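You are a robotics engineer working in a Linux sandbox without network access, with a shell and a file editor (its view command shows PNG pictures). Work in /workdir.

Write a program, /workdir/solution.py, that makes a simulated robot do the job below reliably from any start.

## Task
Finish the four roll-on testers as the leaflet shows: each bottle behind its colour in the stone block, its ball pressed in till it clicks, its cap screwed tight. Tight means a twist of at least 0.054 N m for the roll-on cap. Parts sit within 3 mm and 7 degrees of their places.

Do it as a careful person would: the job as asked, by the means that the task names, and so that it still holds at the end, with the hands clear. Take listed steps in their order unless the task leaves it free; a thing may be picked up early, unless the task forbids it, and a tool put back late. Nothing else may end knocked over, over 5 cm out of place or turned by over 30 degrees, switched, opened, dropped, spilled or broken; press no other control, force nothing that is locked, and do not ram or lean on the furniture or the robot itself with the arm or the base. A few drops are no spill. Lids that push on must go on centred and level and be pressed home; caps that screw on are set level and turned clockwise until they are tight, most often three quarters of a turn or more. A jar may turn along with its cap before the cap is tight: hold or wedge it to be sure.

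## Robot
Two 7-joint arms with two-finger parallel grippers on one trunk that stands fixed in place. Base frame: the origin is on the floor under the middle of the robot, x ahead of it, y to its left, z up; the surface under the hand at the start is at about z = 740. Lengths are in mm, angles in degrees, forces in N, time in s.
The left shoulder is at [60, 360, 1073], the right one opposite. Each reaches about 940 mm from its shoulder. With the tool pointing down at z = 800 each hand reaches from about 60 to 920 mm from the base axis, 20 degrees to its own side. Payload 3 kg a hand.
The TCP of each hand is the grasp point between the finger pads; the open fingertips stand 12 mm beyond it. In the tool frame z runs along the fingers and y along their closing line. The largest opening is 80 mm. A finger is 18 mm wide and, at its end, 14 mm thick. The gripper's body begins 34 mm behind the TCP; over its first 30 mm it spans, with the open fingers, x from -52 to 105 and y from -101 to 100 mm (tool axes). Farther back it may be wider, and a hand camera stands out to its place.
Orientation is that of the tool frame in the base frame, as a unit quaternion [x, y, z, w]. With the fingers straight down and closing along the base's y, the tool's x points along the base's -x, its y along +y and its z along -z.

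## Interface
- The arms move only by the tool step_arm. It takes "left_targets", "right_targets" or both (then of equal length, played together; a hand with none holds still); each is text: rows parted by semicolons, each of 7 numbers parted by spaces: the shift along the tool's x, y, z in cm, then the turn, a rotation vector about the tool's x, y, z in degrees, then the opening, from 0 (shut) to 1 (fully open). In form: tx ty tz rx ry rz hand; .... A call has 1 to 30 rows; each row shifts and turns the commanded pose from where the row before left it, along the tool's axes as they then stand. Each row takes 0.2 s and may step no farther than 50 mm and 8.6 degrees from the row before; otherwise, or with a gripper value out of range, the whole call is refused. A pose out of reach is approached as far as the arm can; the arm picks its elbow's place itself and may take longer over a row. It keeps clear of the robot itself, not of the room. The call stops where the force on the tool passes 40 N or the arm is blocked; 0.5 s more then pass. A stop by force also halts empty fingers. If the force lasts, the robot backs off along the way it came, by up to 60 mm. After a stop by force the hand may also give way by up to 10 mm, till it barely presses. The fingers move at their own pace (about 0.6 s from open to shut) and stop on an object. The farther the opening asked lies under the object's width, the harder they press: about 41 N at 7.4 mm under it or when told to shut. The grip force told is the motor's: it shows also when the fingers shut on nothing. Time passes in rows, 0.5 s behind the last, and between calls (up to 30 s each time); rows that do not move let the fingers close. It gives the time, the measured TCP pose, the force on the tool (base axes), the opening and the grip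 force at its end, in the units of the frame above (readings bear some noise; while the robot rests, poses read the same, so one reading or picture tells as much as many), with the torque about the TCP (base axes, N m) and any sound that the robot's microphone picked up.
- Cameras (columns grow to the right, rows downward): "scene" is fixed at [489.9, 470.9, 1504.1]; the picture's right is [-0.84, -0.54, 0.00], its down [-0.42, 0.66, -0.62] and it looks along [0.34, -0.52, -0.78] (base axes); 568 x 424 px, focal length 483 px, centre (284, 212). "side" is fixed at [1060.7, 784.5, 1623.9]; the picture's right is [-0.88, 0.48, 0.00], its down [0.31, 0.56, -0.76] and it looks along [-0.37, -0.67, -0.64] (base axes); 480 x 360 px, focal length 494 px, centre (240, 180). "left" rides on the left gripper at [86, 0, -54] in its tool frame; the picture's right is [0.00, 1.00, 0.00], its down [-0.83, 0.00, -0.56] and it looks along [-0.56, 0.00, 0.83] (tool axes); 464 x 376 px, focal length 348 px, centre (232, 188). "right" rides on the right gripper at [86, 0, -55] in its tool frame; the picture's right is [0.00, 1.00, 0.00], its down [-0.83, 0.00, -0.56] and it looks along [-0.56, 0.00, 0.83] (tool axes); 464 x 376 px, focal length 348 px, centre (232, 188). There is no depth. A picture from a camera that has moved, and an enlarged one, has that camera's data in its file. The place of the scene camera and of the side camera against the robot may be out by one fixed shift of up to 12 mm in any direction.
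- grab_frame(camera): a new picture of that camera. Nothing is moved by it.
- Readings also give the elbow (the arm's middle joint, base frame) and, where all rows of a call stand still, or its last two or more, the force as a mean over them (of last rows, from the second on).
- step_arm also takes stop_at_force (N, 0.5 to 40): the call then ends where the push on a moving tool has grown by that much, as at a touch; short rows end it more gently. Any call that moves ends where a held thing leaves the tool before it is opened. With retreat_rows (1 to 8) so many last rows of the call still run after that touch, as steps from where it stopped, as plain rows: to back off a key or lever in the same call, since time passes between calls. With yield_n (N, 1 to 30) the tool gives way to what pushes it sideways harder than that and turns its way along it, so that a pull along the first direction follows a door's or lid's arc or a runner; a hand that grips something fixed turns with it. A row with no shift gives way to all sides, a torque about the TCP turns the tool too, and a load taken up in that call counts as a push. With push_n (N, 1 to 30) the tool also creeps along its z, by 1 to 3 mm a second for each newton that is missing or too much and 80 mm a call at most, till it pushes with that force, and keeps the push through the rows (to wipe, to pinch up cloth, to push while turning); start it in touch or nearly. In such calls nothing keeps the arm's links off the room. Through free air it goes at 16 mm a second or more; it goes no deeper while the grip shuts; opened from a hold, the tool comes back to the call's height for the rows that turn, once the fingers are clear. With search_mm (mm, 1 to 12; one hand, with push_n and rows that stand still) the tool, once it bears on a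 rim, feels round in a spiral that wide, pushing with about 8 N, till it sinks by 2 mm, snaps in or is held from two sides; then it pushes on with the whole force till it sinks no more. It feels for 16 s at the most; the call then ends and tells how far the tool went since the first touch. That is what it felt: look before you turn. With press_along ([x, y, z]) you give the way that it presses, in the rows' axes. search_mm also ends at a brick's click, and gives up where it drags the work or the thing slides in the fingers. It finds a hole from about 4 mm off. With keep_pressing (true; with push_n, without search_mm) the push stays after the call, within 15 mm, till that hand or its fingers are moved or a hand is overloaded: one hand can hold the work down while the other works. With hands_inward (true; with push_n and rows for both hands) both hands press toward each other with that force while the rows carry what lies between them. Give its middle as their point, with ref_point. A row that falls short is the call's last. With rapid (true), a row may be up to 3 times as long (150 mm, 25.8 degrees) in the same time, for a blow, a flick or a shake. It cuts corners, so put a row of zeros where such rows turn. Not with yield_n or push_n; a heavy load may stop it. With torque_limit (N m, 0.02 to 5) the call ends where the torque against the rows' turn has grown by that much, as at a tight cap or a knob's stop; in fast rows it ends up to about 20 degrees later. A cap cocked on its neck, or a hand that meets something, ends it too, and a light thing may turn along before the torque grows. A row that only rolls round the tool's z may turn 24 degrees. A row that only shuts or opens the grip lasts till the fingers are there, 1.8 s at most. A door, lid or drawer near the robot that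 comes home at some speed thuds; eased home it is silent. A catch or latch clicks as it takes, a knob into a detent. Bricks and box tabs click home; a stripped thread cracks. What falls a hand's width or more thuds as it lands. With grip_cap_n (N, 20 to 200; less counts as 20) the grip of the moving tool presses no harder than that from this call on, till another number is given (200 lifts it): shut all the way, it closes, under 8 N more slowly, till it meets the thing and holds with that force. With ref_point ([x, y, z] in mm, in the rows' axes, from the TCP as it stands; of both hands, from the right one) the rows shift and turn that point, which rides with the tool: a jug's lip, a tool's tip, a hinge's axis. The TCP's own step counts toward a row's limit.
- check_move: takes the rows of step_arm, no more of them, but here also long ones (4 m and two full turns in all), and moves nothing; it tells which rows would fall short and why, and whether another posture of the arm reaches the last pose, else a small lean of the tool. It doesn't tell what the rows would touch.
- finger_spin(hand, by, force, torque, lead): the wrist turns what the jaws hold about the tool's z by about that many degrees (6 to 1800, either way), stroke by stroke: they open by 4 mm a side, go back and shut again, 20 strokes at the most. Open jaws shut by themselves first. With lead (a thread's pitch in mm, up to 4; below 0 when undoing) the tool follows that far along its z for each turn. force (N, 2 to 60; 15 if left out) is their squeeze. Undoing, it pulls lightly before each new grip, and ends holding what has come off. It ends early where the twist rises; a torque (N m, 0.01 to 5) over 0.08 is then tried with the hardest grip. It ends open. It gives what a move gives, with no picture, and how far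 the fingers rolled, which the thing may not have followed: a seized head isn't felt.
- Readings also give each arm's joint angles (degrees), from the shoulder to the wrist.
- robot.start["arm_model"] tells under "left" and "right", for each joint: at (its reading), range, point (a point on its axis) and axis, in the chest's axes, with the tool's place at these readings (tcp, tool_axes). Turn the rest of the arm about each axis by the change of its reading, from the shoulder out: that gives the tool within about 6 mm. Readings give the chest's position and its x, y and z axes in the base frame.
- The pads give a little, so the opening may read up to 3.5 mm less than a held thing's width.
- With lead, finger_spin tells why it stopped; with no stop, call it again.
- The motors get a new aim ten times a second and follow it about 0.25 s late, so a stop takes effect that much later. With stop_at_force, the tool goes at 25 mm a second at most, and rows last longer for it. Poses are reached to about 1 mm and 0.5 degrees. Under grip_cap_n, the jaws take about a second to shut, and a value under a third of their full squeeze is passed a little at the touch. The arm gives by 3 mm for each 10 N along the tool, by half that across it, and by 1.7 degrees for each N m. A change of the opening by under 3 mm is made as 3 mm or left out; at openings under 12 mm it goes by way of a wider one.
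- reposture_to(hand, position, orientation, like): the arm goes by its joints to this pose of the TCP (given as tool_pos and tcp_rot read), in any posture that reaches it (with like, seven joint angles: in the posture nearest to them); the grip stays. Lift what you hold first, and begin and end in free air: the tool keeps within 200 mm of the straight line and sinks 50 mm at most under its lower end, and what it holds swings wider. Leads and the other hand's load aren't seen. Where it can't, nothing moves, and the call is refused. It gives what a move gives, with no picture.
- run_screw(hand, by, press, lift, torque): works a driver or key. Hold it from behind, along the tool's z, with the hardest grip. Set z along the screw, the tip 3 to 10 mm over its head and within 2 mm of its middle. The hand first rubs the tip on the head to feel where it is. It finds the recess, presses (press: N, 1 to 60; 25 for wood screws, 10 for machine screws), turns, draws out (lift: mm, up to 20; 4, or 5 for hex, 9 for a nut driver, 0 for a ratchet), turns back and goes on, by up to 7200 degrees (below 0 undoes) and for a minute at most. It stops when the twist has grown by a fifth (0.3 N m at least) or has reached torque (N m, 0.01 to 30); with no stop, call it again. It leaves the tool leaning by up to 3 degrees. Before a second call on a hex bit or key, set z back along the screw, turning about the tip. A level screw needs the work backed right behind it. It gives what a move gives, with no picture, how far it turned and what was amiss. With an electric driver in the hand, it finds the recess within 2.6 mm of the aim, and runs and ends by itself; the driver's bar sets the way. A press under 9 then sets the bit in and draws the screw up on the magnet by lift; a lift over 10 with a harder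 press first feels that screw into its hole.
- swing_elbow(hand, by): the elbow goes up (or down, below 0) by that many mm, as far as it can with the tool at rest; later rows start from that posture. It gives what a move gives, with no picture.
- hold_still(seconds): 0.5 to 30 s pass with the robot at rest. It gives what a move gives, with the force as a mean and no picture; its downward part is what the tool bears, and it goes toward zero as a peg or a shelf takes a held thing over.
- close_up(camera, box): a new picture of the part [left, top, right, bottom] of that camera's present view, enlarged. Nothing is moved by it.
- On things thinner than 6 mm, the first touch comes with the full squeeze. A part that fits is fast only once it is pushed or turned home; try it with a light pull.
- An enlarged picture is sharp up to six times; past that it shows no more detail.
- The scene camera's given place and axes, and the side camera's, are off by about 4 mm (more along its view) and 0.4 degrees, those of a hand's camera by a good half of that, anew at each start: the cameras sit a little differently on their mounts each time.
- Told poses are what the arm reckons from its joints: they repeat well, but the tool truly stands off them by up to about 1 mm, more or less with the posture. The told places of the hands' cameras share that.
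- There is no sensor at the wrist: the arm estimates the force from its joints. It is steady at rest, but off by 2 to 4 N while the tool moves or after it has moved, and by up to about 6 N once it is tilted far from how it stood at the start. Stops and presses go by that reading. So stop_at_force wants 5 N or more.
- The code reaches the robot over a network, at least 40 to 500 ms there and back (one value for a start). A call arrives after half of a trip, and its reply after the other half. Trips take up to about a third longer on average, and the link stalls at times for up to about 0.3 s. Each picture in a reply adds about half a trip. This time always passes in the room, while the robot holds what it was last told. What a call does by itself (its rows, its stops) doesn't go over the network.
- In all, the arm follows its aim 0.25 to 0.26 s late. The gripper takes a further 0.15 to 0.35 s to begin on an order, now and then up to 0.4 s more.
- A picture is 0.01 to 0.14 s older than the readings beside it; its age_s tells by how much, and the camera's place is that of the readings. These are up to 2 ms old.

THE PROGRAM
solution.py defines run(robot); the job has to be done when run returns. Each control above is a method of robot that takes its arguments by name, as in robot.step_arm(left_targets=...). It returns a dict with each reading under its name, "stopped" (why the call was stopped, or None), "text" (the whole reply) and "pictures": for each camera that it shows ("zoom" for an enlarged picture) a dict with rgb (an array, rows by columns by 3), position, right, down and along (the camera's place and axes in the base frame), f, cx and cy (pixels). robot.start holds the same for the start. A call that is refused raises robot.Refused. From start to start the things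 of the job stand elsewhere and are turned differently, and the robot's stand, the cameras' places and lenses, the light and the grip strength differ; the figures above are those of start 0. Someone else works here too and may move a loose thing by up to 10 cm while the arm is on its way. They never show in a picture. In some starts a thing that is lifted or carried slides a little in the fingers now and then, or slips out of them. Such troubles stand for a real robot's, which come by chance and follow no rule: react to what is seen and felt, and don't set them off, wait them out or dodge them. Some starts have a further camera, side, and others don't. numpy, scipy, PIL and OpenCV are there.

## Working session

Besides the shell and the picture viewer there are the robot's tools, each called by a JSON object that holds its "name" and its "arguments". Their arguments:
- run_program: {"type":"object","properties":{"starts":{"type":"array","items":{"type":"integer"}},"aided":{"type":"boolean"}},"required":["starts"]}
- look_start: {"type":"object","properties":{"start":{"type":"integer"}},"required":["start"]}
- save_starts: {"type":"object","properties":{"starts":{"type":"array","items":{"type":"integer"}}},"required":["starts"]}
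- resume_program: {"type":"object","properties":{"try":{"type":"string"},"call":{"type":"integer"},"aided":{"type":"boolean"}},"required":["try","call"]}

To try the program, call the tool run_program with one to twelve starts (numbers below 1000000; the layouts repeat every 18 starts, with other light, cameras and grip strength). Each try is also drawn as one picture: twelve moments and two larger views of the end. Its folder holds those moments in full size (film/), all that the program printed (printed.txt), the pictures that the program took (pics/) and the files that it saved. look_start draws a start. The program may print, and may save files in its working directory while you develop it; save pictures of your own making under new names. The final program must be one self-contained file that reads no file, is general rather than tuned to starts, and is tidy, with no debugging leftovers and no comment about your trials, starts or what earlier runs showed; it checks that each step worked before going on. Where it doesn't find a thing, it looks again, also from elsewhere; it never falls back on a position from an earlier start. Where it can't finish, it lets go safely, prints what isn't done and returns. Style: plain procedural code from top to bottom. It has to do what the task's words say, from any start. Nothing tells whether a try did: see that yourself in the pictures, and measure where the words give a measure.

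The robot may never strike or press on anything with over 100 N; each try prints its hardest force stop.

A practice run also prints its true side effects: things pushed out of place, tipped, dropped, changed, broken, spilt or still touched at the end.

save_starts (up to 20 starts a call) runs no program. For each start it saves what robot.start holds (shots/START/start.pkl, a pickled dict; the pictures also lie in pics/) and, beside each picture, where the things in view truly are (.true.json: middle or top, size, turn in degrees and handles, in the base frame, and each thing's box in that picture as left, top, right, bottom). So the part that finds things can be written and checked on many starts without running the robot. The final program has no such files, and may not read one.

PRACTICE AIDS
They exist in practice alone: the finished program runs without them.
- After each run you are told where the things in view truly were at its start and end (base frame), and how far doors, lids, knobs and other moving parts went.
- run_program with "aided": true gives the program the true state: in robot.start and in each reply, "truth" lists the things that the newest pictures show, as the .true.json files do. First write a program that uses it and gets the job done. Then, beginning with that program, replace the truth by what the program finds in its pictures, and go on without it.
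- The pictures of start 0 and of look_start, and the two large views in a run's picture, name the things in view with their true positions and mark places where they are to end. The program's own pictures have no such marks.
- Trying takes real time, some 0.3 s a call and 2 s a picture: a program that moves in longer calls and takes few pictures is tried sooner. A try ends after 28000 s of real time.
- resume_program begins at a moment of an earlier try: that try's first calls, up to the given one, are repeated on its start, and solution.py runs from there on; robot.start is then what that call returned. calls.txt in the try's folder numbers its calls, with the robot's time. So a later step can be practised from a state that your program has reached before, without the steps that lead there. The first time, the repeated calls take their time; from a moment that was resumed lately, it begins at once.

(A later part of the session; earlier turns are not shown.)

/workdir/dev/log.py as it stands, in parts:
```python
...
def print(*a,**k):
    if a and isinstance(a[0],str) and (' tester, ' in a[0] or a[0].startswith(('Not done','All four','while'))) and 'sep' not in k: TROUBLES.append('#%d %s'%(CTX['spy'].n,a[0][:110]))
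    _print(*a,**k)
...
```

```bash
cd /workdir; sed -n 520,1010p solution.py
```

```text
    if thing["kind"] == "leaflet":
        return [np.array([[x, y, z] for x in (-LEAFLET_WIDTH / 2, LEAFLET_WIDTH / 2) for y, z in
                          ((0, 0), (LEAFLET_DEPTH, 0), (LEAFLET_HEIGHT / LEAFLET_SLOPE, LEAFLET_HEIGHT))])]
    if thing["kind"] == "patches":
        return [grid((-88, 88), (PATCH_Y - 11, PATCH_Y + 11), (0,))]
    size = BLOCK_SIZE if thing["kind"] == "block" else HOLDER_SIZE
    return [grid((-0.5, 0.5), (-0.5, 0.5), (-1, 0)) * size]


def without(views, things, margin=1):
    """The views with these things blanked out."""
    views = [dict(view, open=view["open"].copy()) for view in views]
    for view in views:
        for thing in things:
            for piece in body_points(thing):
                cover(view["open"], view, to_base(thing["pose"], piece), margin)
    return views


# ---------------------------------------------------------------- matching patterns of surfaces

def pattern(*groups):
    """Groups of (points, surfaces, weight): a weight over 0 asks for these surfaces there, one below 0 for others.

    The first group has to show at least in part."""
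    return [(np.array(points, float), [SURFACES.index(name) for name in names], weight)
            for points, names, weight in groups]


def facing(heights, radius, angles):
    """Points on a round part's side, at angles from the camera's direction. See round_axes for the five numbers."""
    return [[radius * np.cos(a), radius * np.sin(a), s, 0, 0] for s in heights for a in np.radians(angles)]


def flanks(heights, radius):
    return facing(heights, radius, (-90, 90))


def rim(height, radius, margin):
    """Points round the outline of a round part's end, a margin outside it."""
    end = np.sign(height)
    return [[0, (radius + margin) * np.sin(a), height, end * radius * np.cos(a), end * margin * np.cos(a)]
            for a in np.radians((-55, -20, 20, 55))]


def round_axes(view, poses):
    """For each pose: toward the camera, across, along the axis, and the axis as the camera sees it, foreshortened
    like an end's face and at full length. Also the sine of the angle under which the axis is seen."""
    axis, sight = turn_of(poses)[..., 2], view["position"] - poses[:, :3] + 1e-3
    sight /= np.linalg.norm(sight, axis=1, keepdims=True)
    across = np.cross(axis, sight)
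    sine = np.linalg.norm(across, axis=1, keepdims=True)
    across /= sine
    upward = np.cross(sight, across)
    return np.stack([np.cross(across, axis), across, axis, upward * np.sqrt(1.0001 - sine ** 2), upward], 1), sine[:, 0]


def bottle_groups(colour):
    label = facing((-15, -5, 5, 14), 10, (-62, -30, 0, 30, 62))
    return [(label, (colour,), 0.2), (label, (colour, "pale"), 0.35),
            (facing((-31, -25), 10, (-50, 0, 50)), ("dark",), 0.2),
            (facing((23, 28), 7.7, (-50, 0, 50)) + rim(34, 7.5, -3), ("dark",), 0.3),
            (flanks((-10, 0, 10), 13.5), (colour,), -0.25),
            (flanks((-28,), 14) + flanks((32,), 12) + rim(-35, 10, 3.5) + rim(35, 7.5, 3.5), ("dark",), -0.4)]


def leaflet_face(xs, rises):
    return [[x, rise / LEAFLET_SLOPE, rise] for x in xs for rise in rises]


PATTERNS = {
    "cap": pattern((flanks((-10, 0, 10), 8) + flanks((-8, 8), 2) + rim(-14.5, 10.4, -2.5) + rim(14.5, 10, -2.5),
                    ("dark",), 1),
                   (flanks((-12, 0, 12), 13) + rim(-14.5, 10.4, 2.5) + rim(14.5, 10, 2.5), ("dark",), -0.8)),
    "ball": pattern((flanks((0, 4), 4.5) + flanks((2,), 1) + rim(-3, 6.9, -2.5) + rim(8, 6, -2.5), ("pale",), 1),
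                    (flanks((0, 5), 9.5) + rim(-11, 5.4, 2.5) + rim(9, 6, 2.5), ("pale",), -0.8)),
    "block": pattern((grid((-91, -46, 0, 46, 91), (-4, 14, 29), (0,)), ("pale",), 0.32),
                     *[(hole * [1, 0, 0] + grid((-15, 0, 15), (PATCH_Y - 6, PATCH_Y + 6), (0,)), (colour,), 0.17)
                       for hole, colour in zip(HOLES, COLOURS)]),
    "holder": pattern((grid((-84, -45, 0, 45, 84), (-16, 0, 16), (0,)), ("holder", "orange"), 1),
                      (grid((-60, 0, 60), (-26, 26), (0,)), ("holder",), -0.25),
                      (grid((-93, 93), (-10, 10), (0,)), ("holder",), -0.25),
                      (SOCKETS + [0, 0, 2], ("holder", "orange"), -0.15)),
    "leaflet": pattern((leaflet_face(np.linspace(-203, 203, 12), (6, 14)), ("pale",), 0.6),
                       (leaflet_face((-203, 203), (30, 60, 90, 120)), ("pale",), 0.4),
                       (grid(np.linspace(-203, 203, 12), (-7,), (0,)), ("pale",), -0.6),
                       (leaflet_face((-218, 218), (6, 20, 40)), ("pale",), -0.4)),
    "ball on bottle": pattern((flanks((0, 4), 4.5) + flanks((2,), 1) + rim(8, 6, -2.5), ("pale",), 0.6),
                              (facing((-7, -11), 7.7, (-40, 0, 40)), ("dark",), 0.4)),
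    **{colour + " in block": pattern(*bottle_groups(colour)[:2], (bottle_groups(colour)[3][0], ("dark",), 0.45))
       for colour in COLOURS},
    "leaflet foot": pattern(([[0, 12, 12]], ("pale",), 1), ([[0, -16, -6]], ("pale",), -1)),
    **{colour + " spot": pattern((grid((-8, 0, 8), (-8, 0, 8), (3,)), (colour,), 1)) for colour in COLOURS},
    **{colour: pattern(*bottle_groups(colour)) for colour in COLOURS}}


def match(views, name, poses):
    """How well a pattern shows at each pose: about 1 at best, 0 or less where it is out of sight."""
    shown, seen = np.zeros((2, len(PATTERNS[name]), len(poses)))
    for view in views:
        axes, worth = np.swapaxes(turn_of(poses), 1, 2), 1
        if PATTERNS[name][0][0].shape[1] == 5:
            axes, sine = round_axes(view, poses)
            worth = 1 if name in PARTS else np.minimum(2 * sine, 1) ** 2
        for k, (points, surfaces, _) in enumerate(PATTERNS[name]):
            rows, columns = pixels_of(view, points @ axes + poses[:, None, :3])
            visible = view["open"][rows, columns]
            shown[k] += worth * (visible * sum(view["surfaces"][rows, columns, s] for s in surfaces)).mean(1)
            seen[k] += worth * visible.mean(1)
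    weights = np.array([weight for _, _, weight in PATTERNS[name]])
    shares = (shown + 0.05 * (weights < 0)[:, None]) / (seen + 0.1)
    return weights @ shares * np.minimum(shares[0] / 0.15, 1)


def best_match(views, name, poses, step, turn):
    """The best of the poses, bettered in ever smaller steps, and its score."""
    if not len(poses):
        return None, -1
    scores = np.concatenate([match(views, name, some) for some in batches(poses)])
    pose = poses[scores.argmax()]
    moves = grid((-1, -0.5, 0, 0.5, 1), (-1, -0.5, 0, 0.5, 1), (0,), (-1, -0.5, 0, 0.5, 1), (0,))
    for scale in (1, 0.7, 0.5):
        poses = pose + moves * [step, step, 0, turn, 0] * scale
        scores = match(views, name, poses)
        weights = np.exp((scores - scores.max()) / 0.02)
        pose = weights @ poses / weights.sum()
    return pose, scores.max()


# ---------------------------------------------------------------- fitting outlines to edges

def round_outline(view, part, floor):
    """Points on a round part's outline and bands, in its own frame, with their directions along it."""
    pieces = [piece for piece in body_points(part) if to_base(part["pose"], piece)[:, 2].max() > floor + 2]
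    pixels = [project(view, to_base(part["pose"], piece)).astype(np.float32) for piece in pieces]
    hulls = [cv2.convexHull(seen, returnPoints=False)[:, 0] for seen in pixels]
    points, ways = [], []
    for k, (piece, seen, hull) in enumerate(zip(pieces, pixels, hulls)):
        loop = np.append(hull, hull[0])
        lengths = np.append(0, np.cumsum(np.linalg.norm(np.diff(seen[loop], axis=0), axis=1)))
        for length in np.linspace(0, lengths[-1], 100 if k == 0 else 50, endpoint=False):
            side = np.searchsorted(lengths, length, "right") - 1
            share = (length - lengths[side]) / (lengths[side + 1] - lengths[side])
            spot = tuple(map(float, seen[loop[side]] * (1 - share) + seen[loop[side + 1]] * share))
            if all(cv2.pointPolygonTest(pixels[j][hulls[j]], spot, True) < -1 for j in range(len(pieces)) if j != k):
                ways.append(piece[loop[side + 1]] - piece[loop[side]])
                points.append(piece[loop[side]] + share * ways[-1])
    toward = np.radians(bearing(to_frame(part["pose"], view["position"])))
    for height, radius in PARTS[part["kind"]]["bands"]:
        for angle in toward + np.linspace(-1, 1, 11):
            points.append([radius * np.cos(angle), radius * np.sin(angle), height])
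            ways.append([-np.sin(angle), np.cos(angle), 0])
    return np.array(points), np.array(ways)


def block_outline():
    """Points on the borders of the block's patches and holes, with their directions along them."""
    marks = []
    for hole in HOLES:
        for sign in (-1, 1):
            marks += [[hole[0] + a * PATCH_SIZE[0], PATCH_Y + sign * PATCH_SIZE[1] / 2, 0, 1, 0, 0]
                      for a in np.linspace(-0.4, 0.4, 8)]
            marks += [[hole[0] + sign * PATCH_SIZE[0] / 2, PATCH_Y + a * PATCH_SIZE[1], 0, 0, 1, 0]
                      for a in np.linspace(-0.35, 0.35, 6)]
        marks += [[*hole[:2] + HOLE_RADIUS * np.array([np.cos(a), np.sin(a)]), -0.7, -np.sin(a), np.cos(a), 0]
                  for a in np.linspace(0, 2 * np.pi, 20, endpoint=False)]
    return np.hsplit(np.array(marks), 2)


def visible_outline(view, thing, floor):
    """The outline's points that are in sight and over the floor, their pixels, and its directions there."""
    points, ways = block_outline() if thing["kind"] == "block" else round_outline(view, thing, floor)
    placed = to_base(thing["pose"], points)
    keep = (view["open"][pixels_of(view, placed)] > 0) & (placed[:, 2] > floor)
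    if keep.sum() < 12:
        raise Trouble(f"the {thing['kind']} is out of sight")
    points, ways = points[keep], ways[keep] / np.linalg.norm(ways[keep], axis=1, keepdims=True)
    pixels = project(view, placed[keep])
    along = project(view, to_base(thing["pose"], points + 0.05 * ways)) - pixels
    return points, pixels, along / np.linalg.norm(along, axis=1, keepdims=True)


def edge_scores(view, thing, poses, floor):
    """How strongly the thing's outline is drawn in the picture at each of these poses near its own."""
    points, _, along = visible_outline(view, thing, floor)
    blur = 0.4 * view["focal"] / np.linalg.norm(thing["pose"][:3] - view["position"])
    soft = cv2.GaussianBlur(view["rgb"], (0, 0), blur)
    down, right = np.gradient(soft, axis=(0, 1)) / (soft.mean(2, keepdims=True) + 20) * (blur + 1)
    scores = []
    for some in batches(poses):
        spots = pixels_of(view, to_base(some, points))
        across = np.linalg.norm(right[spots] * along[:, 1:] - down[spots] * along[:, :1], axis=2)
        lengthwise = np.linalg.norm(right[spots] * along[:, :1] + down[spots] * along[:, 1:], axis=2)
        scores.append((np.tanh(np.maximum(across - lengthwise, 0) / 0.25) * view["open"][spots]).mean(1))
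    return np.concatenate(scores)


def find_edges(view, thing, reach, floor):
    """The edges in the picture within reach (mm) of the thing's outline."""
    points, pixels, along = visible_outline(view, thing, floor)
    normals = along[:, ::-1] * [1, -1]
    per_mm = view["focal"] / np.linalg.norm(thing["pose"][:3] - view["position"])
    pitch = max(0.5, per_mm / 12)
    count = int(max(reach * per_mm, 1.5) / pitch) + 3
    steps = np.arange(-count, count + 1) * pitch
    spots = pixels[:, None] + normals[:, None] * steps[:, None] - 0.5
    profile = sum(cv2.remap(view["rgb"], (spots + k * 2 * pitch * along[:, None]).astype(np.float32), None,
                            cv2.INTER_LINEAR, borderMode=cv2.BORDER_REPLICATE) for k in (-1, 0, 1)) / 3
    slope = np.linalg.norm(profile[:, 4:] - profile[:, :-4], axis=2) / (profile.mean((1, 2))[:, None] + 20)
    before, here, after = slope[:, :-2], slope[:, 1:-1], slope[:, 2:]
    steps = steps[3:-3]
    nearness = 1 - 0.5 * (steps / steps[-1]) ** 2
    peaks = (here > before) * (here >= after) * np.minimum(here, 0.4 + 0.3 * here) * nearness
    best = np.arange(len(points)), peaks.argmax(1)
    shift = steps[best[1]] + pitch * 0.5 * (before - after)[best] / np.minimum((before - 2 * here + after)[best], -1e-6)
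    weights = np.clip((here[best] - 0.05) / 0.25, 0, 1) * (peaks[best] > 0)
    return dict(points=points, pixels=pixels + normals * (shift * (weights > 0))[:, None], normals=normals,
                weights=weights, per_mm=per_mm)


def misfit(view, pose, edges):
    """How far (mm) the outline at a pose lies off the edges."""
    off = project(view, to_base(pose, edges["points"])) - edges["pixels"]
    return (off * edges["normals"]).sum(1) / edges["per_mm"]


def fit(view, thing, spread, reaches=(2.5, 1.5, 0.8), floor=0, expected=None):
    """The pose that lays the thing's outline on the edges, and the share of the outline that lies on one.

    spread: how far each number of the pose is likely to be from the expected one."""
    pose, spread = thing["pose"], np.maximum(spread, 1e-3)
    expected = pose if expected is None else expected
    for reach in reaches:
        edges = find_edges(view, dict(thing, pose=pose), reach, floor)
        for _ in range(4):
            off = misfit(view, pose, edges)
            weights = edges["weights"] / (1 + (3 * off / reach) ** 2) / 0.5
            slopes = np.column_stack([misfit(view, pose + 0.01 * way, edges) - off for way in np.eye(5)]) / 0.01
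            pose = pose - np.linalg.lstsq(np.vstack([slopes * weights[:, None], np.diag(1 / spread)]),
                                          np.append(off * weights, (pose - expected) / spread), rcond=None)[0]
    off = misfit(view, pose, edges)
    return pose, np.mean((edges["weights"] > 0.2) * np.exp(-(off / 0.45) ** 2)), edges


def locate(view, part, name, span, floor=0):
    """Looks for a part within span of its place; gives its pose and how well it shows there, from 0 to 1."""
    shifts = np.arange(-span, span + 0.1, 1)
    best = (part["pose"], 0)
    for turn in range(-2 * span - 3, 2 * span + 4, 3) if lies(part) else (0,):
        middle = part["pose"] + [0, 0, 0, turn, 0]
        poses = middle + grid(shifts, shifts, (0,), (0,), (0,))
        looks = match([view], name, poses)
        scores = edge_scores(view, dict(part, pose=middle), poses, floor) + 0.4 * looks
        if scores.max() > best[1] and looks[scores.argmax()] > 0.1:
            best = (poses[scores.argmax()], scores.max())
    if not best[1]:
        return best
    return fit(view, dict(part, pose=best[0]), (2, 2, 0.15, 8 * lies(part), 0), (1.5, 1, 0.7), floor)[:2]


def slid_pose(view, tool, load):
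    """The pose of a held part, which may have sunk in the fingers and turned about their closing line.

    What would move it along the line of sight does not show, and is left out."""
    pose = held_pose(tool, load)
    steepness = elevation(view["position"] - pose[:3])
    sinks = np.arange(-PARTS[load["kind"]]["slide"], 3.1, 0.6) if steepness < 62 else (0,)
    shifts = np.arange(-4, 4.1) if steepness > 12 else (0,)
    tilts = np.arange(-20, 21, 2) if steepness > 12 or load["kind"] == "bottle" else (0,)
    slides = grid(shifts, (-0.6, 0, 0.6), sinks, (0,), tilts)
    level = turn_of([0, 0, 0, tool[3], 0])
    poses = held_pose(tool + np.column_stack([slides[:, :3] @ level.T, slides[:, 3:]]), load)
    scores = edge_scores(view, dict(kind=load["kind"], pose=pose), poses, 0)
    if load["colour"]:
        scores += 0.5 * np.concatenate([match([view], load["colour"], some) for some in batches(poses)])
    slides[:, 2] = np.maximum(slides[:, 2], -5)
    sizes = np.linalg.norm(slides / [1.2, 3, 2.5, 1, 5], axis=1)
    if scores.max() < max(scores[sizes < 0.8].max() + 0.2, 0.45):
        return pose
    weights = np.exp((scores - scores.max()) / 0.015 - 1.5 * sizes)
    return weights @ poses / weights.sum()


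def fit_mount(views, block):
    """The camera's shift and turn on its mount, and the block's pose, that agree with all views of the block."""
    sightings = []
    for view in views:
        rough, score = best_match([view], "block", block + grid((-6, 0, 6), (-6, 0, 6), (-4, 0, 4), (0,), (0,)), 4, 2)
        if score > 0.5:
            _, quality, edges = fit(view, dict(kind="block", pose=rough), (5, 5, 5, 3, 1))
            if quality > 0.45:
                sightings.append((view, edges))
    if sum(edges["per_mm"] > 1.4 for _, edges in sightings) < 3:
        raise Trouble("the block was not seen well enough to set up the camera")
    guess, spread = np.append(block[:4], np.zeros(6)), np.array([8, 8, 2, 5, 2.5, 2.5, 2.5, 0.3, 0.3, 0.3])

    def errors(values):
        offs = [misfit(mounted(view, values[4:]), [*values[:4], 0], edges) * edges["weights"]
                * edges["per_mm"] / len(edges["weights"]) ** 0.5 * 3 for view, edges in sightings]
        return np.concatenate(offs + [(values - guess) / spread * 0.5])

    values = least_squares(errors, guess, x_scale=spread).x
    return values[4:], np.append(values[:4], 0)


def upturned(view, pose):
    """Over 0 as far as a cap looks as if it were the other way round, below 0 as far as it does not.

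    Its ribs stop short of the shut end, and the open end is darker inside than at its rim."""
    toward = to_frame(pose, view["position"])
    angles, near = np.radians(bearing(toward) + np.arange(-55, 55.1, 1)), np.sign(toward[2])

    def ribs(heights):
        points = np.stack(np.broadcast_arrays(10.3 * np.cos(angles), 10.3 * np.sin(angles), heights[:, None]), -1)
        spots = (project(view, to_base(pose, points)) - 0.5).astype(np.float32)
        shade = cv2.remap(view["rgb"], spots, None, cv2.INTER_LINEAR, borderMode=cv2.BORDER_REPLICATE).mean((0, 2))
        shade = np.log(shade + 20)[None]
        return (cv2.GaussianBlur(shade, (0, 0), 1.2) - cv2.GaussianBlur(shade, (0, 0), 6))[0]

    def near_end(radii):
        points = to_base(pose, ring_points([(14.3 * near, radius) for radius in radii], 36))
        return np.median(np.log(view["rgb"][pixels_of(view, points)].mean(1) + 8))

    changes = []
    for end in (1, -1):
        within, outer = ribs(end * np.linspace(9, 11, 20)), ribs(end * np.linspace(12.4, 13.4, 12))
        changes.append(np.sum((outer - within) ** 2) / (np.sum(outer ** 2 + within ** 2) + 1e-3))
    hollow = np.clip(10 * (near_end((7.6, 8.2, 8.8)) - near_end((1, 2, 3, 4, 5))) - 1, -1, 1)
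    return changes[1] - changes[0] + near * hollow * (abs(elevation(toward)) > 30)


def on_its_head(views, pose):
    """Whether a standing ball shows the plain end of its stem on top, and not the steel that mirrors the room."""
    top = pose[:3] + ring_points([(10.3, radius) for radius in (1, 2, 2.8)], 24)
    return np.median([np.log(view["rgb"][pixels_of(view, top)].mean(1) + 20).std() for view in views]) < 0.06


# ---------------------------------------------------------------- finding the things on the table

CLEAR_SCORE = {"bottle": 0.45, "ball": 0.7, "cap": 0.55}


def spots_showing(views, surfaces, height_of, step):
    """The points over the table at which the views mostly show one of these surfaces."""
    spots = grid(*[np.arange(low, high, step) for low, high in AREA], (0,))
    spots[:, 2] = height_of(spots)
    shown, seen = np.zeros((2, len(spots)))
    for view in views:
        rows, columns = pixels_of(view, spots)
        seen += view["open"][rows, columns]
        shown += view["open"][rows, columns] * sum(view["surfaces"][rows, columns, SURFACES.index(s)] for s in surfaces)
    return spots[shown > 0.5 * seen + 0.1]


def turned(spots, yaws, tilt=0):
    """Poses at each spot with each yaw."""
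    return np.column_stack([np.repeat(spots, len(yaws), 0), np.tile(yaws, len(spots)),
                            np.full(len(spots) * len(yaws), tilt)])


def inside(pose, size, points, margin=0):
    return (np.abs(to_frame(pose, points)[..., :2]) < np.array(size[:2]) / 2 + margin).all(-1)


def ground(world, points):
    """The height of what lies under each point: the table, the block or the holder."""
    heights = np.full(len(points), world["table"])
    for name, size in (("block", BLOCK_SIZE), ("holder", HOLDER_SIZE)):
        if world[name] is not None:
            heights[inside(world[name], size, points, 3)] = world[name][2]
    return heights


def find_furniture(views, world):
    """Finds the block, the leaflet and the holder; gives the views without the leaflet."""
    table = world["table"]
    spots = spots_showing(views, ("green",), lambda spots: table + BLOCK_SIZE[2], 7)
    poses = turned(spots, np.arange(-180, 180, 8))
    poses[:, :3] = to_base(poses, [-HOLES[1, 0], -PATCH_Y, 0])[:, 0]
    pose, score = best_match(views, "block", poses, 6, 6)
    world["block"] = pose if score > 0.5 else None
    beside_block = without(views, [dict(kind="block", pose=pose)]) if score > 0.5 else views
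    spots = spots_showing(beside_block, ("pale",), lambda spots: table + 6, 9)
    spots = spots[match(beside_block, "leaflet foot", turned(spots, [-90])) > 0.3] - [0, 0, 6]
    pose, score = best_match(beside_block, "leaflet", turned(spots, np.arange(-135, -44, 3)), 8, 3)
    world["leaflet"] = pose if score > 0.45 else None
    if score > 0.45:
        views, beside_block = [without(some, [dict(kind="leaflet", pose=pose)]) for some in (views, beside_block)]
    spots = spots_showing(beside_block, ("holder", "orange", "pale"), lambda spots: table + HOLDER_SIZE[2], 6)
    pose, score = best_match(beside_block, "holder", turned(spots, np.arange(-180, 0, 6)), 5, 5)
    world["holder"] = pose if score > 0.4 else None
    return views


def find_part(views, world, kind, colour=None):
    """The likeliest loose part of a kind, standing or lying."""
    shape, name = PARTS[kind], colour or kind
    surfaces = {"bottle": (colour, "pale", "dark"), "ball": ("pale",), "cap": ("dark",)}[kind]
    others = [part_prism(part) for part in world["loose"] + fitted_parts(world)]
    found = []
    for height, yaws, tilt in ((shape["length"] / 2, [0], 0),
                               (shape["radius"], np.arange(0, 180 if kind == "cap" else 360, 15), -90)):
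        spots = spots_showing(views, surfaces, lambda spots: ground(world, spots) + height, 3)
        if kind == "bottle" and tilt:
            spots = spots[match(views, colour + " spot", turned(spots, [0])) > 0.1]
        if kind == "ball":
            spots = spots[~inside(world["block"], BLOCK_SIZE, spots, 4)]
        if world["leaflet"] is not None:
            spots = spots[~inside(leaflet_middle(world), (LEAFLET_WIDTH + 16, LEAFLET_DEPTH), spots, 4)]
        for thing in others:
            if len(spots):
                spots = spots[distance_to(thing, 0, spots[:, None] * [1, 1, 0]) > shape["radius"] - 4]
        for doubted in (False, True):
            near = np.any([apart(spots, pose) < 12 for pose in world["doubted"] + [np.zeros(3)]], 0)
            pose, score = best_match(views, name, turned(spots[near == doubted], yaws, tilt), 3, 12 * bool(tilt))
            found.append((score - 0.2 * doubted, pose))
    score, pose = max(found, key=lambda pair: pair[0])
    return dict(kind=kind, colour=colour, pose=pose, score=score)


def recognise(views, world, part):
    """Tries a part in all attitudes round its place against close views; gives the best pose and its score."""
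    shape, shifts = PARTS[part["kind"]], np.arange(-15, 15.1, 1.25)
    attitudes = [(shape["length"] / 2, 0, 0)] + [(shape["radius"], yaw, -90) for yaw in range(0, 360, 5)]
    if part["kind"] == "ball":
        attitudes += [(shape["length"] / 2, 0, 180), (shape["length"] / 2 - STEM, 0, 0)]
    spots = part["pose"][:3] + grid(shifts, shifts, (0,))
    spots[:, 2] = ground(world, spots)
    found = []
    for height, yaw, tilt in attitudes:
        poses = turned(spots + [0, 0, height], [yaw], tilt)
        middle = dict(part, pose=poses[len(poses) // 2])
        scores = np.mean([edge_scores(view, middle, poses, middle["pose"][2] - height - 0.5) for view in views], 0)
        scores += 0.4 * match(views, part["colour"] or part["kind"], poses)
        found.append((scores.max(), poses[scores.argmax()]))
    return max(found, key=lambda pair: pair[0])[::-1]


def find_parts(views, world):
    """Lists the loose parts that are still wanted, as far as they show. Those that have turned up anew are strays."""
    before, world["loose"] = world["loose"], []
    world["bare"] = spots_showing(views, ("wood",), lambda spots: world["table"], 25)
    views = without(views, fitted_parts(world) + [dict(kind="patches", pose=world["block"])], 2)
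    if world["holder"] is not None:
        for socket in to_base(world["holder"], SOCKETS + [0, 0, PARTS["ball"]["length"] / 2 - STEM]):
            pose, score = best_match(views, "ball", turned(socket + grid((-3, 0, 3), (-3, 0, 3), (0,)), [0]), 2, 0)
            if score > 0.35:
                world["loose"].append(dict(kind="ball", colour=None, pose=pose, score=score))
        views = without(views, world["loose"], 2)
    for kind in ("bottle", "cap", "ball"):
        if kind == "ball":
            views = without(views, [dict(kind="block", pose=world["block"])], 2)
        wanted = [slot for slot, stack in enumerate(world["stacks"]) if kind not in stack]
        for slot in wanted[sum(part["kind"] == kind for part in world["loose"]):]:
            part = find_part(views, world, kind, COLOURS[slot] if kind == "bottle" else None)
            if part["score"] > 0.35:
                world["loose"].append(part)
                views = without(views, [part], 2)
    for part in world["loose"] if before or any(world["stacks"]) else []:
        part["stray"] = all(old.get("stray") or np.linalg.norm((old["pose"] - part["pose"])[:3]) > 6 for old in before)


def missing_parts(world):
    """How many of the parts that are still wanted have not shown clearly."""
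    clear = sum(part["score"] > CLEAR_SCORE[part["kind"]] for part in world["loose"])
    return sum(len(PARTS) - len(stack) for stack in world["stacks"]) - clear


# ---------------------------------------------------------------- choosing how to hold a part

YAWS = np.arange(-240, 241, 15)
TILTS = (0, 8, -8, 16, -16, 24, -24, 32, -32, 45, -45)
OPEN_BY = 14
CAP_SLANT = 8  # The fingers cross a cap at this angle at least: in line with the pads' grooves its ribs can jam.


def approach_opening(kind):
    return 2 * PARTS[kind]["radius"] + OPEN_BY


def windings(yaw):
    return wrap(yaw) + np.array([-360, 0, 360])


def pad_drop(tilt):
    """How far the fingertips reach under the TCP."""
    return 12 * np.cos(np.radians(tilt)) + 9 * abs(np.sin(np.radians(tilt)))


def grasp_pose(part, yaw, tilt, shift=0, open_by=OPEN_BY, skew=0):
    """The tool's pose round a part, and the load that this grip gives.
```

```bash
cd /workdir; cat > dev/check048.py <<'EOF'
import numpy as np
ends = {
66: ((695,102,-4), [(627,118),(672,114),(718,111),(764,107)]),
67: ((579,17,40), [(519,-19),(554,10),(590,40),(625,70)]),
68: ((739,43,168), [(804,20),(759,28),(714,37),(669,47)]),
69: ((635,52,-17), [(572,81),(616,68),(660,55),(704,42)]),
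70: ((636,21,-122), [(681,73),(656,34),(632,-3),(607,-42)]),
71: ((606,-25,-100), [(628,41),(620,-5),(612,-49),(603,-95)]),
}
for s,((x,y,a),bs) in ends.items():
    c,si=np.cos(np.radians(a)),np.sin(np.radians(a))
    R=np.array([[c,-si],[si,c]])
    loc=(np.array(bs)-[x,y])@R
    print(s, np.round(np.linalg.norm(loc-[[-69,10],[-23,10],[23,10],[69,10]],axis=1),1))
EOF
python3 dev/check048.py; sed -n 1010,1400p solution.py
```

```text
66 [1.2 0.9 0.9 0.6]
67 [1.  1.  0.6 1.1]
68 [1.2 0.6 1.1 0.7]
69 [0.7 0.3 0.2 0.6]
70 [1.2 1.4 0.9 1.2]
71 [0.3 0.9 0.4 0.9]
    """The tool's pose round a part, and the load that this grip gives.

    A lying part is held by its sides or by its ends, as the yaw has it. shift moves the pads along their width;
    skew is the angle by which the fingers turn the part as they shut."""
    shape, pose = PARTS[part["kind"]], part["pose"] + [0, 0, 0, skew, 0]
    width, turn = 2 * shape["radius"], 0
    if lies(part):
        quarters = round((yaw - pose[3]) / 90)
        yaw, rise = pose[3] + 90 * quarters, max(pad_drop(tilt) + 2.5 - shape["radius"], 0)
        if quarters % 2:
            width, turn = shape["length"], -90 * quarters
            point = backed_off(np.array([*pose[:3], yaw, tilt]), rise)[:3]
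        else:
            pose[3:] = yaw, wrap(pose[4] * (-1) ** (quarters // 2))
            point, shift = to_base(pose, [0, 0, shape["grip"] - 4 + shift])[0] + [0, 0, rise], 0
    else:
        pose[3] = yaw
        point = pose[:3] + [0, 0, shape["grip"]]
        if part["kind"] == "ball":
            point[2] += pad_drop(tilt) - pad_drop(0) - (abs(pose[4]) > 90) * (STEM - 1)
    tool = np.array([*to_base([*point, yaw, 0], [shift, 0, 0])[0], yaw, tilt])
    return tool, dict(kind=part["kind"], colour=part.get("colour"), width=width, opening=width + open_by,
                      offset=to_frame(tool, pose[:3]), turn=turn, tilt=pose[4] - tilt * (not turn))


def release_pose(goal, load, yaw):
    """The tool's pose that brings a load to the goal."""
    tool = np.array([0, 0, 0, yaw, wrap(goal[4] - load["tilt"])], float)
    tool[:3] = goal[:3] - to_base(tool, load["offset"])[0]
    return tool


def backed_off(poses, rise):
    """Poses drawn back along the fingers till they stand higher by rise."""
    axis = turn_of(poses)[..., 2]
    return poses + np.concatenate([axis * rise / axis[..., 2:], 0 * poses[..., 3:]], -1)


def look_rise(part):
    """How far over its grip the hand stands to look at a part."""
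    return 50 if part["kind"] == "bottle" and not lies(part) else 38


def place_rise(kind):
    """How far over its place a held part waits while the hand looks."""
    return PARTS[kind]["entry"] + 28


def sight_costs(world, waiting, part, but):
    """What it costs that the hand's camera sees a part past other things, or too steeply to see its side."""
    foot = np.append(part["pose"][:2], min(part["pose"][2], world["table"] + 35))
    sights = to_base(waiting, CAMERA @ FINGERS_DOWN) - foot
    lines = foot + sights * np.linspace(0.2, 0.7, 8)[:, None]
    hidden = sum(0.8 * np.maximum(12 - distance_to(thing, world["table"], lines), 0) for thing in obstacles(world, but))
    return hidden + (not lies(part)) * np.maximum(elevation(sights[:, 0]) - 64, 0)


def pose_costs(rig, hand, world, poses, part, but, rise, opening, load=None):
    """What speaks against each pose round a part (infinite where it cannot be), and against the view from over it."""
    waiting = backed_off(poses, rise)
    room = np.minimum(slack(rig, hand, poses), slack(rig, hand, waiting))
    costs = np.full((2, len(poses)), np.inf)
    within = room > 0
    if within.any():
        poses, waiting = poses[within], waiting[within]
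        gaps = np.minimum(clearances(rig, hand, world, poses, opening, but),
                          clearances(rig, hand, world, waiting, opening, but, load))
        if abs(poses[0, 4]) > 10:
            gaps = np.minimum(gaps, clearances(rig, hand, world, (poses + waiting) / 2, opening, but))
        tight = np.where(gaps > 1.8, 3 * np.maximum(20 / np.maximum(gaps, 1) - 1, 0), np.inf).sum(1)
        wound = SIDE[hand] * (poses[:, 3] - bearing(poses[:, :3] - rig["shoulder"][hand]))
        awkward = 0.4 * np.maximum(30 - room[within], 0) + 0.01 * np.abs(wound)
        tilted = 0.15 * np.abs(poses[:, 4]) + 0.003 * poses[:, 4] ** 2
        failed = sum(12 * (apart(poses, pose) < 40) * (np.abs(poses[:, 3] - pose[3]) < 25) for pose in rig["shunned"])
        costs[:, within] = tight + awkward + tilted, sight_costs(world, waiting, part, but) + failed
    return costs


def usual_grips(part):
    """Ways to hold a part, each as the tool's yaws followed by the further arguments of grasp_pose."""
    if lies(part):
        grips = [(windings(part["pose"][3] + turn), tilt) for turn in (0, 180) for tilt in range(-50, 36, 5)]
    else:
        grips = [(YAWS, tilt) for tilt in TILTS]
    return [grip for grip in grips if part["kind"] != "cap" or abs(grip[1]) >= CAP_SLANT]


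def cramped_grips(part):
    """Ways to get a part out of a corner, with the fingers less open and off its middle."""
    if not lies(part):
        return [(*grip, shift, 8) for grip in usual_grips(part) for shift in (-5, 0, 5)]
    along = np.array([0, -0.22, -0.44]) * PARTS[part["kind"]]["length"]
    return [(windings(part["pose"][3] + turn), tilt, shift, 8) for turn in (0, 90, 180, 270) for tilt in TILTS
            for shift in ((-5, 0, 5) if turn % 180 else along) if part["kind"] != "cap" or tilt]


def skewed_grips(part):
    """Ways to take a lying part with the fingers askew to it."""
    return [(yaws + skew, tilt, shift, open_by + 6, skew) for yaws, tilt, shift, open_by in cramped_grips(part)
            for skew in (-22, 22) if lies(part)]


def grasp_options(rig, hand, world, part, grips):
    """For each grip that there is room for: the tool's poses, their costs, the load and the grip without its yaws."""
    for yaws, *grip in grips:
        poses, loads = zip(*[grasp_pose(part, yaw, *grip) for yaw in yaws])
        costs = pose_costs(rig, hand, world, np.array(poses), part, [part], look_rise(part), loads[0]["opening"])
        if np.isfinite(costs).any():
            yield np.array(poses), costs, loads[0], grip


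def release_options(rig, hand, world, load, goal, but):
    """The tool's poses that bring a load to the goal, and their costs."""
    yaws = YAWS
    if abs(goal[4]) == 90:
        goal = facing_as(goal, load)
        yaws = windings(goal[3] - load["turn"])
    poses = np.array([release_pose(goal, load, yaw) for yaw in yaws])
    if abs(poses[0, 4]) > 65:
        return poses, np.full(len(poses), np.inf)
    placed, rise = dict(kind=load["kind"], pose=goal), place_rise(load["kind"])
    return poses, pose_costs(rig, hand, world, poses, placed, but + [placed], rise, load["opening"], load).sum(0)


def plans_for(rig, world, part, goals, grips=usual_grips):
    """Ways to take the part to one of the goals, the best first."""
    plans = []
    for hand in HANDS if goals else ():
        for grasps, grasp_costs, load, grip in grasp_options(rig, hand, world, part, grips(part)):
            for goal in goals:
                releases, release_costs = release_options(rig, hand, world, load, goal, [part])
                costs = grasp_costs.sum(0)[:, None] + release_costs + 0.01 * np.abs(grasps[:, None, 3] - releases[:, 3])
                costs += 0.02 * np.maximum(-SIDE[hand] * (part["pose"][1] + goal[1]), 0)
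                for _ in range(3):
                    i, j = np.unravel_index(costs.argmin(), costs.shape)
                    if np.isfinite(costs[i, j]):
                        plans.append(dict(cost=costs[i, j], hand=hand, grasp=grasps[i], release=releases[j],
                                          grip=grip, load=load, goal=goal))
                    costs[max(i - 1, 0):i + 2, max(j - 1, 0):j + 2] = np.inf
    return sorted(plans, key=lambda plan: plan["cost"])


def free_spots(world, part):
    """A few bare places with much room round them, well within reach."""
    spots = world["bare"][(np.abs(world["bare"][:, 0] - 560) < 100) & (np.abs(world["bare"][:, 1]) < 340)]
    room = np.full(len(spots), 160.0)
    for thing in obstacles(world, [part]):
        local = np.abs(to_frame(thing["pose"], spots)[:, :2])
        room = np.minimum(room, np.linalg.norm(np.maximum(local - thing["half"], 0), axis=1) - thing["radius"])
    worth, chosen = room - 0.1 * apart(spots, part["pose"]), []
    while len(chosen) < 3 and len(spots) and worth.max() > 0:
        chosen.append(spots[worth.argmax()])
        worth[apart(spots, chosen[-1]) < 70] = 0
    return chosen


def turning_goals(world, part):
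    """Places on the table for turning a part on its way: from its head onto its side, or from there onto its foot."""
    if abs(part["pose"][4]) > 135:
        return [np.array([*spot + [0, 0, 15], 0, tilt]) for spot in free_spots(world, part) for tilt in (-110, 110)]
    if lies(part) and part.get("shifted"):
        return [np.array([*spot + [0, 0, PARTS[part["kind"]]["length"] / 2], 0, 0]) for spot in free_spots(world, part)]
    return []


def roomy_goals(rig, world, part):
    """Places on the table where a part, standing or lying as it does now, is easier to take."""
    shape, spots = PARTS[part["kind"]], free_spots(world, part)
    if not lies(part):
        return [np.array([*spot + [0, 0, shape["length"] / 2], 0, round(part["pose"][4])]) for spot in spots]
    rated = []
    rest = dict(world, loose=[each for each in world["loose"] if each is not part])
    for spot in spots:
        for yaw in range(-180, 180, 30):
            laid = dict(part, pose=np.array([*spot + [0, 0, shape["radius"]], yaw, -90]))
            grips = [(windings(yaw), -40)]
            options = [option for hand in HANDS for option in grasp_options(rig, hand, rest, laid, grips)]
            rated.append((min([costs[0].min() for _, costs, _, _ in options], default=np.inf), laid["pose"]))
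    return [pose for cost, pose in sorted(rated, key=lambda pair: pair[0])[:4] if np.isfinite(cost)]


def facing_as(goal, load):
    """A lying goal, written with the tilt that the load has."""
    same = goal[4] * load["tilt"] > 0
    return goal if same else goal * [1, 1, 1, 1, -1] + [0, 0, 0, 180, 0]


def plan_lists(rig, world, part, seat):
    """Lists of plans in the order of liking: straight to the seat where that is easy, else by way of the table."""
    direct = plans_for(rig, world, part, [seat])
    yield [plan for plan in direct if plan["cost"] < 60 or part.get("shifted")]
    yield plans_for(rig, world, part, turning_goals(world, part))
    goals = roomy_goals(rig, world, part)
    yield plans_for(rig, world, part, goals)
    yield [plan for plan in direct if plan["cost"] >= 60]
    yield plans_for(rig, world, part, goals, cramped_grips)
    yield plans_for(rig, world, part, goals, skewed_grips)


def choose_plan(rig, world, part, seat):
    """The best plan that the arm can follow."""
    for plans in plan_lists(rig, world, part, seat):
        for plan in plans[:8]:
            hand, kind = plan["hand"], part["kind"]
            park(rig, other(hand), world)
            look, waiting = backed_off(plan["grasp"], look_rise(part)), backed_off(plan["release"], place_rise(kind))
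            way = route(rig, hand, world, tool_pose(rig, hand), look) + [plan["grasp"]]
            way += route(rig, hand, world, plan["grasp"], waiting, plan["load"]) + [plan["release"]]
            if can_reach(rig, hand, way):
                return plan
    raise Trouble(f"no hand has room to take the {part['kind']}")


def look_poses(rig, world, part):
    """Each hand, the handier one first, with poses from which its camera sees a part from up to three sides."""
    choices = []
    for hand in HANDS:
        poses = np.vstack([backed_off(grid(*part["pose"][:3, None], YAWS, (0, 20, -20)), rise) for rise in (60, 100)])
        costs = pose_costs(rig, hand, world, poses, part, [part], 10, 40).sum(0) + 0.1 * (poses[:, 2] - part["pose"][2])
        chosen, total = [], -0.1 * SIDE[hand] * part["pose"][1]
        for _ in range(3):
            total += min(costs.min(), 100)
            if np.isfinite(costs.min()):
                chosen.append(backed_off(poses[costs.argmin()], 10))
                costs[np.abs(wrap(poses[:, 3] - chosen[-1][3])) < 70] = np.inf
        choices.append((total, hand, sorted(chosen, key=lambda pose: pose[3])))
    return [choice[1:] for choice in sorted(choices, key=lambda choice: choice[0])]


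def best_arc(rig, world, part, counts):
    """Chooses an arc of so many poses round a part in the block.

    Gives the hand, the arc in clockwise order, and the pose over it with the best view."""
    arcs = []
    for hand in HANDS:
        far = apart(tool_pose(rig, hand), part["pose"]) > 150
        for poses, costs, _, _ in grasp_options(rig, hand, world, part, usual_grips(part)):
            for count in counts:
                room, sight = np.lib.stride_tricks.sliding_window_view(costs, count, 1)
                totals = room.max(1) + sight.min(1) + 200 / count + 3 * far
                first = totals.argmin()
                look = backed_off(poses[first + sight[first].argmin()], look_rise(part))
                arcs.append((totals[first], hand, poses[first:first + count][::-1], look))
    for cost, hand, arc, look in sorted(arcs, key=lambda arc: arc[0])[:24:3]:
        if np.isfinite(cost):
            park(rig, other(hand), world)
            if can_reach(rig, hand, route(rig, hand, world, tool_pose(rig, hand), look) + [arc[0], arc[-1]]):
                return hand, arc, look
    raise Trouble(f"no hand has room round the {part['kind']}")


# ---------------------------------------------------------------- looking round

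SURVEY_POSES = [(600, 150, 340, 0, -22), (460, 190, 340, 0, 0), PARKED]
FURTHER_POSES = [(520, 60, 260, -30, -35), (500, 330, 300, 20, -35), (660, 300, 280, 0, -15), (660, 40, 240, -40, -15)]


def take_view(rig, hand, around=None):
    """A new view from the hand's camera. With around, a view and a point, it is enlarged round that point."""
    robot, tool, opening = rig["robot"], tool_pose(rig, hand), reading(rig, hand, "opening")
    if around is None:
        picture = robot.grab_frame(camera=hand)["pictures"][hand]
        if rig["tint"][hand] is None:
            rig["tint"][hand] = wood_tint([picture])
        return make_view(picture, rig["mount"][hand], rig["tint"][hand], tool, opening)
    view, point = around
    size = np.array(view["open"].shape[::-1])
    half = size / size[1] * max(25 * view["focal"] / np.linalg.norm(point - view["position"]), 35)
    middle = np.clip(project(view, point), half, size - half)
    box = [int(edge) for edge in (*middle - half, *middle + half)]
    return make_view(robot.close_up(camera=hand, box=box)["pictures"]["zoom"], rig["mount"][hand], None, tool, opening)


def views_from(rig, hand, world, poses, opening=80.0):
    """Views from those of the poses that the hand can safely take."""
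    park(rig, other(hand), world)
    rig["opening"][hand] = opening
    views = []
    for pose in poses:
        if slack(rig, hand, pose) > 0 and clearances(rig, hand, world, pose, opening).min() > opening / 7:
            if can_reach(rig, hand, route(rig, hand, world, tool_pose(rig, hand), pose)):
                travel(rig, hand, world, pose, tolerance=5)
                views.append(take_view(rig, hand))
    return views


def set_up_camera(rig, hand, world, far_views):
    """Finds how the camera really sits on the hand, from views of the block all round."""
    block = world["block"]
    outward = bearing(block[:3] - rig["shoulder"][hand])
    poses = [backed_off(np.array([*block[:3], outward + SIDE[hand] * turn, tilt]), 112)
             for turn, tilt in ((70, 0), (0, 22), (0, -18), (-80, 0), (-150, -15), (-160, 0))]
    mount, block = fit_mount(views_from(rig, hand, world, poses) + far_views, block)
    rig["mount"][hand] = mount
    return block[2] - BLOCK_SIZE[2]


def survey(rig, world):
    """Finds everything on the table, looking from further places while something is missing."""
    views = {hand: [] for hand in HANDS}
    for poses in (SURVEY_POSES, FURTHER_POSES):
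        for hand in sorted(HANDS, key=lambda hand: abs(tool_pose(rig, hand)[1])):
            views[hand] += views_from(rig, hand, world, [mirrored(hand, world, pose) for pose in poses])
        sight = find_furniture(sum(views.values(), []), world)
        if world["block"] is None:
            continue
        if not world["set_up"]:
            world["table"] = np.mean([set_up_camera(rig, hand, world, views[hand]) for hand in HANDS[::-1]])
            world["set_up"] = True
            views = {hand: [mounted(view, rig["mount"][hand]) for view in views[hand]] for hand in HANDS}
            sight = find_furniture(sum(views.values(), []), world)
        find_parts(sight, world)
        if missing_parts(world) <= 0 and world["leaflet"] is not None:
            return
    if world["block"] is None:
        raise Trouble("the block is nowhere to be seen")


def examine(rig, hand, world, part):
    """Takes a close look at a loose part and corrects its pose, a cap's ends included."""
    view = take_view(rig, hand)
    floor = ground(world, part["pose"][None, :3])[0] - 0.5
    pose, quality = locate(view, part, part["colour"] or part["kind"], 3 if part.get("inspected") else 9, floor)
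    if quality < 0.4:
        world["doubted"].append(part["pose"])
        raise Trouble(f"the {part['kind']} is not where it was seen")
    if part.get("inspected"):
        pose = (pose + part["pose"]) / 2
    if part["kind"] == "cap" and upturned(view, pose) > -0.4:
        view = take_view(rig, hand, (view, pose[:3]))
        pose = fit(view, dict(part, pose=pose), (1, 1, 0.3, 3 * lies(part), 0), (1, 0.6))[0]
        if upturned(view, pose) > (0 if lies(part) else 0.4):
            pose[4] = wrap(pose[4] + 180)
    part["pose"] = pose


def inspect(rig, world, part):
    """Looks at a part from several sides to tell how it has come to rest."""
    views = []
    for hand, poses in look_poses(rig, world, part):
        if len(views) < 2:
            views += views_from(rig, hand, world, poses, 40)
    pose, score = recognise(views, world, part) if views else (None, 0)
    if score < 0.65:
        world["doubted"].append(part["pose"])
        raise Trouble(f"the {part['kind']} does not show from close by")
    part.update(pose=pose, inspected=True)
    if part["kind"] == "ball" and not lies(part):
        part["pose"][4] = 180 if on_its_head(views, pose) else 0


def is_flat(view, world, slot):
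    """Whether a view meets a hole at too low an angle to tell its distance."""
    return elevation(view["position"] - to_base(world["block"], HOLES[slot])[0]) < 42


def sight_block(view, world):
    """Corrects the block's pose from a close view; tells whether it showed there."""
    sight = without([view], fitted_parts(world), 2)[0]
    poses = world["block"] + grid((-5, 0, 5), (-5, 0, 5), (0,), (-3, 0, 3), (0,))
    pose, score = best_match([sight], "block", poses, 3, 2)
    if score < 0.35:
        return False
    pose, quality, _ = fit(sight, dict(kind="block", pose=pose), (3, 3, 0.7, 2, 0),
                           expected=np.array([*pose[:2], world["table"] + BLOCK_SIZE[2], *pose[3:]]))
    shows = quality > (0.4 if apart(pose, world["block"]) < 4 else 0.55)
    if shows:
        world["block"] = pose
    return shows


def sight_bottle(view, world, slot):
    """The pose of a bottle in the block, from a close view. A flat view only tells how far it stands to the side."""
    flat = is_flat(view, world, slot)
    if not flat:
        sight_block(view, world)
    seat = seat_pose(world, slot, "bottle")
    nearer = [part for part in fitted_parts(world) if apart(part["pose"], seat) > 6 and
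              apart(part["pose"], view["position"]) < apart(seat, view["position"])]
    over = [part for part in fitted_parts(world) if apart(part["pose"], seat) < 6 and part["kind"] != "bottle"]
    pose, quality = locate(without([view], nearer + over, 2)[0], dict(kind="bottle", pose=seat),
                           COLOURS[slot] + " in block", 4 - flat, world["block"][2] + 1)
    if flat:
        across = np.cross(view["position"] - seat[:3], [0, 0, 1])
        return seat + np.append(across, [0, 0]) * (quality > 0.45) * ((pose - seat)[:3] @ across) / (across @ across)
    if quality < 0.35:
        if ("bottle", slot) not in world["done"]:
            world["stacks"][slot].clear()
        raise Trouble("the bottle is not where it was seen")
    return pose
```

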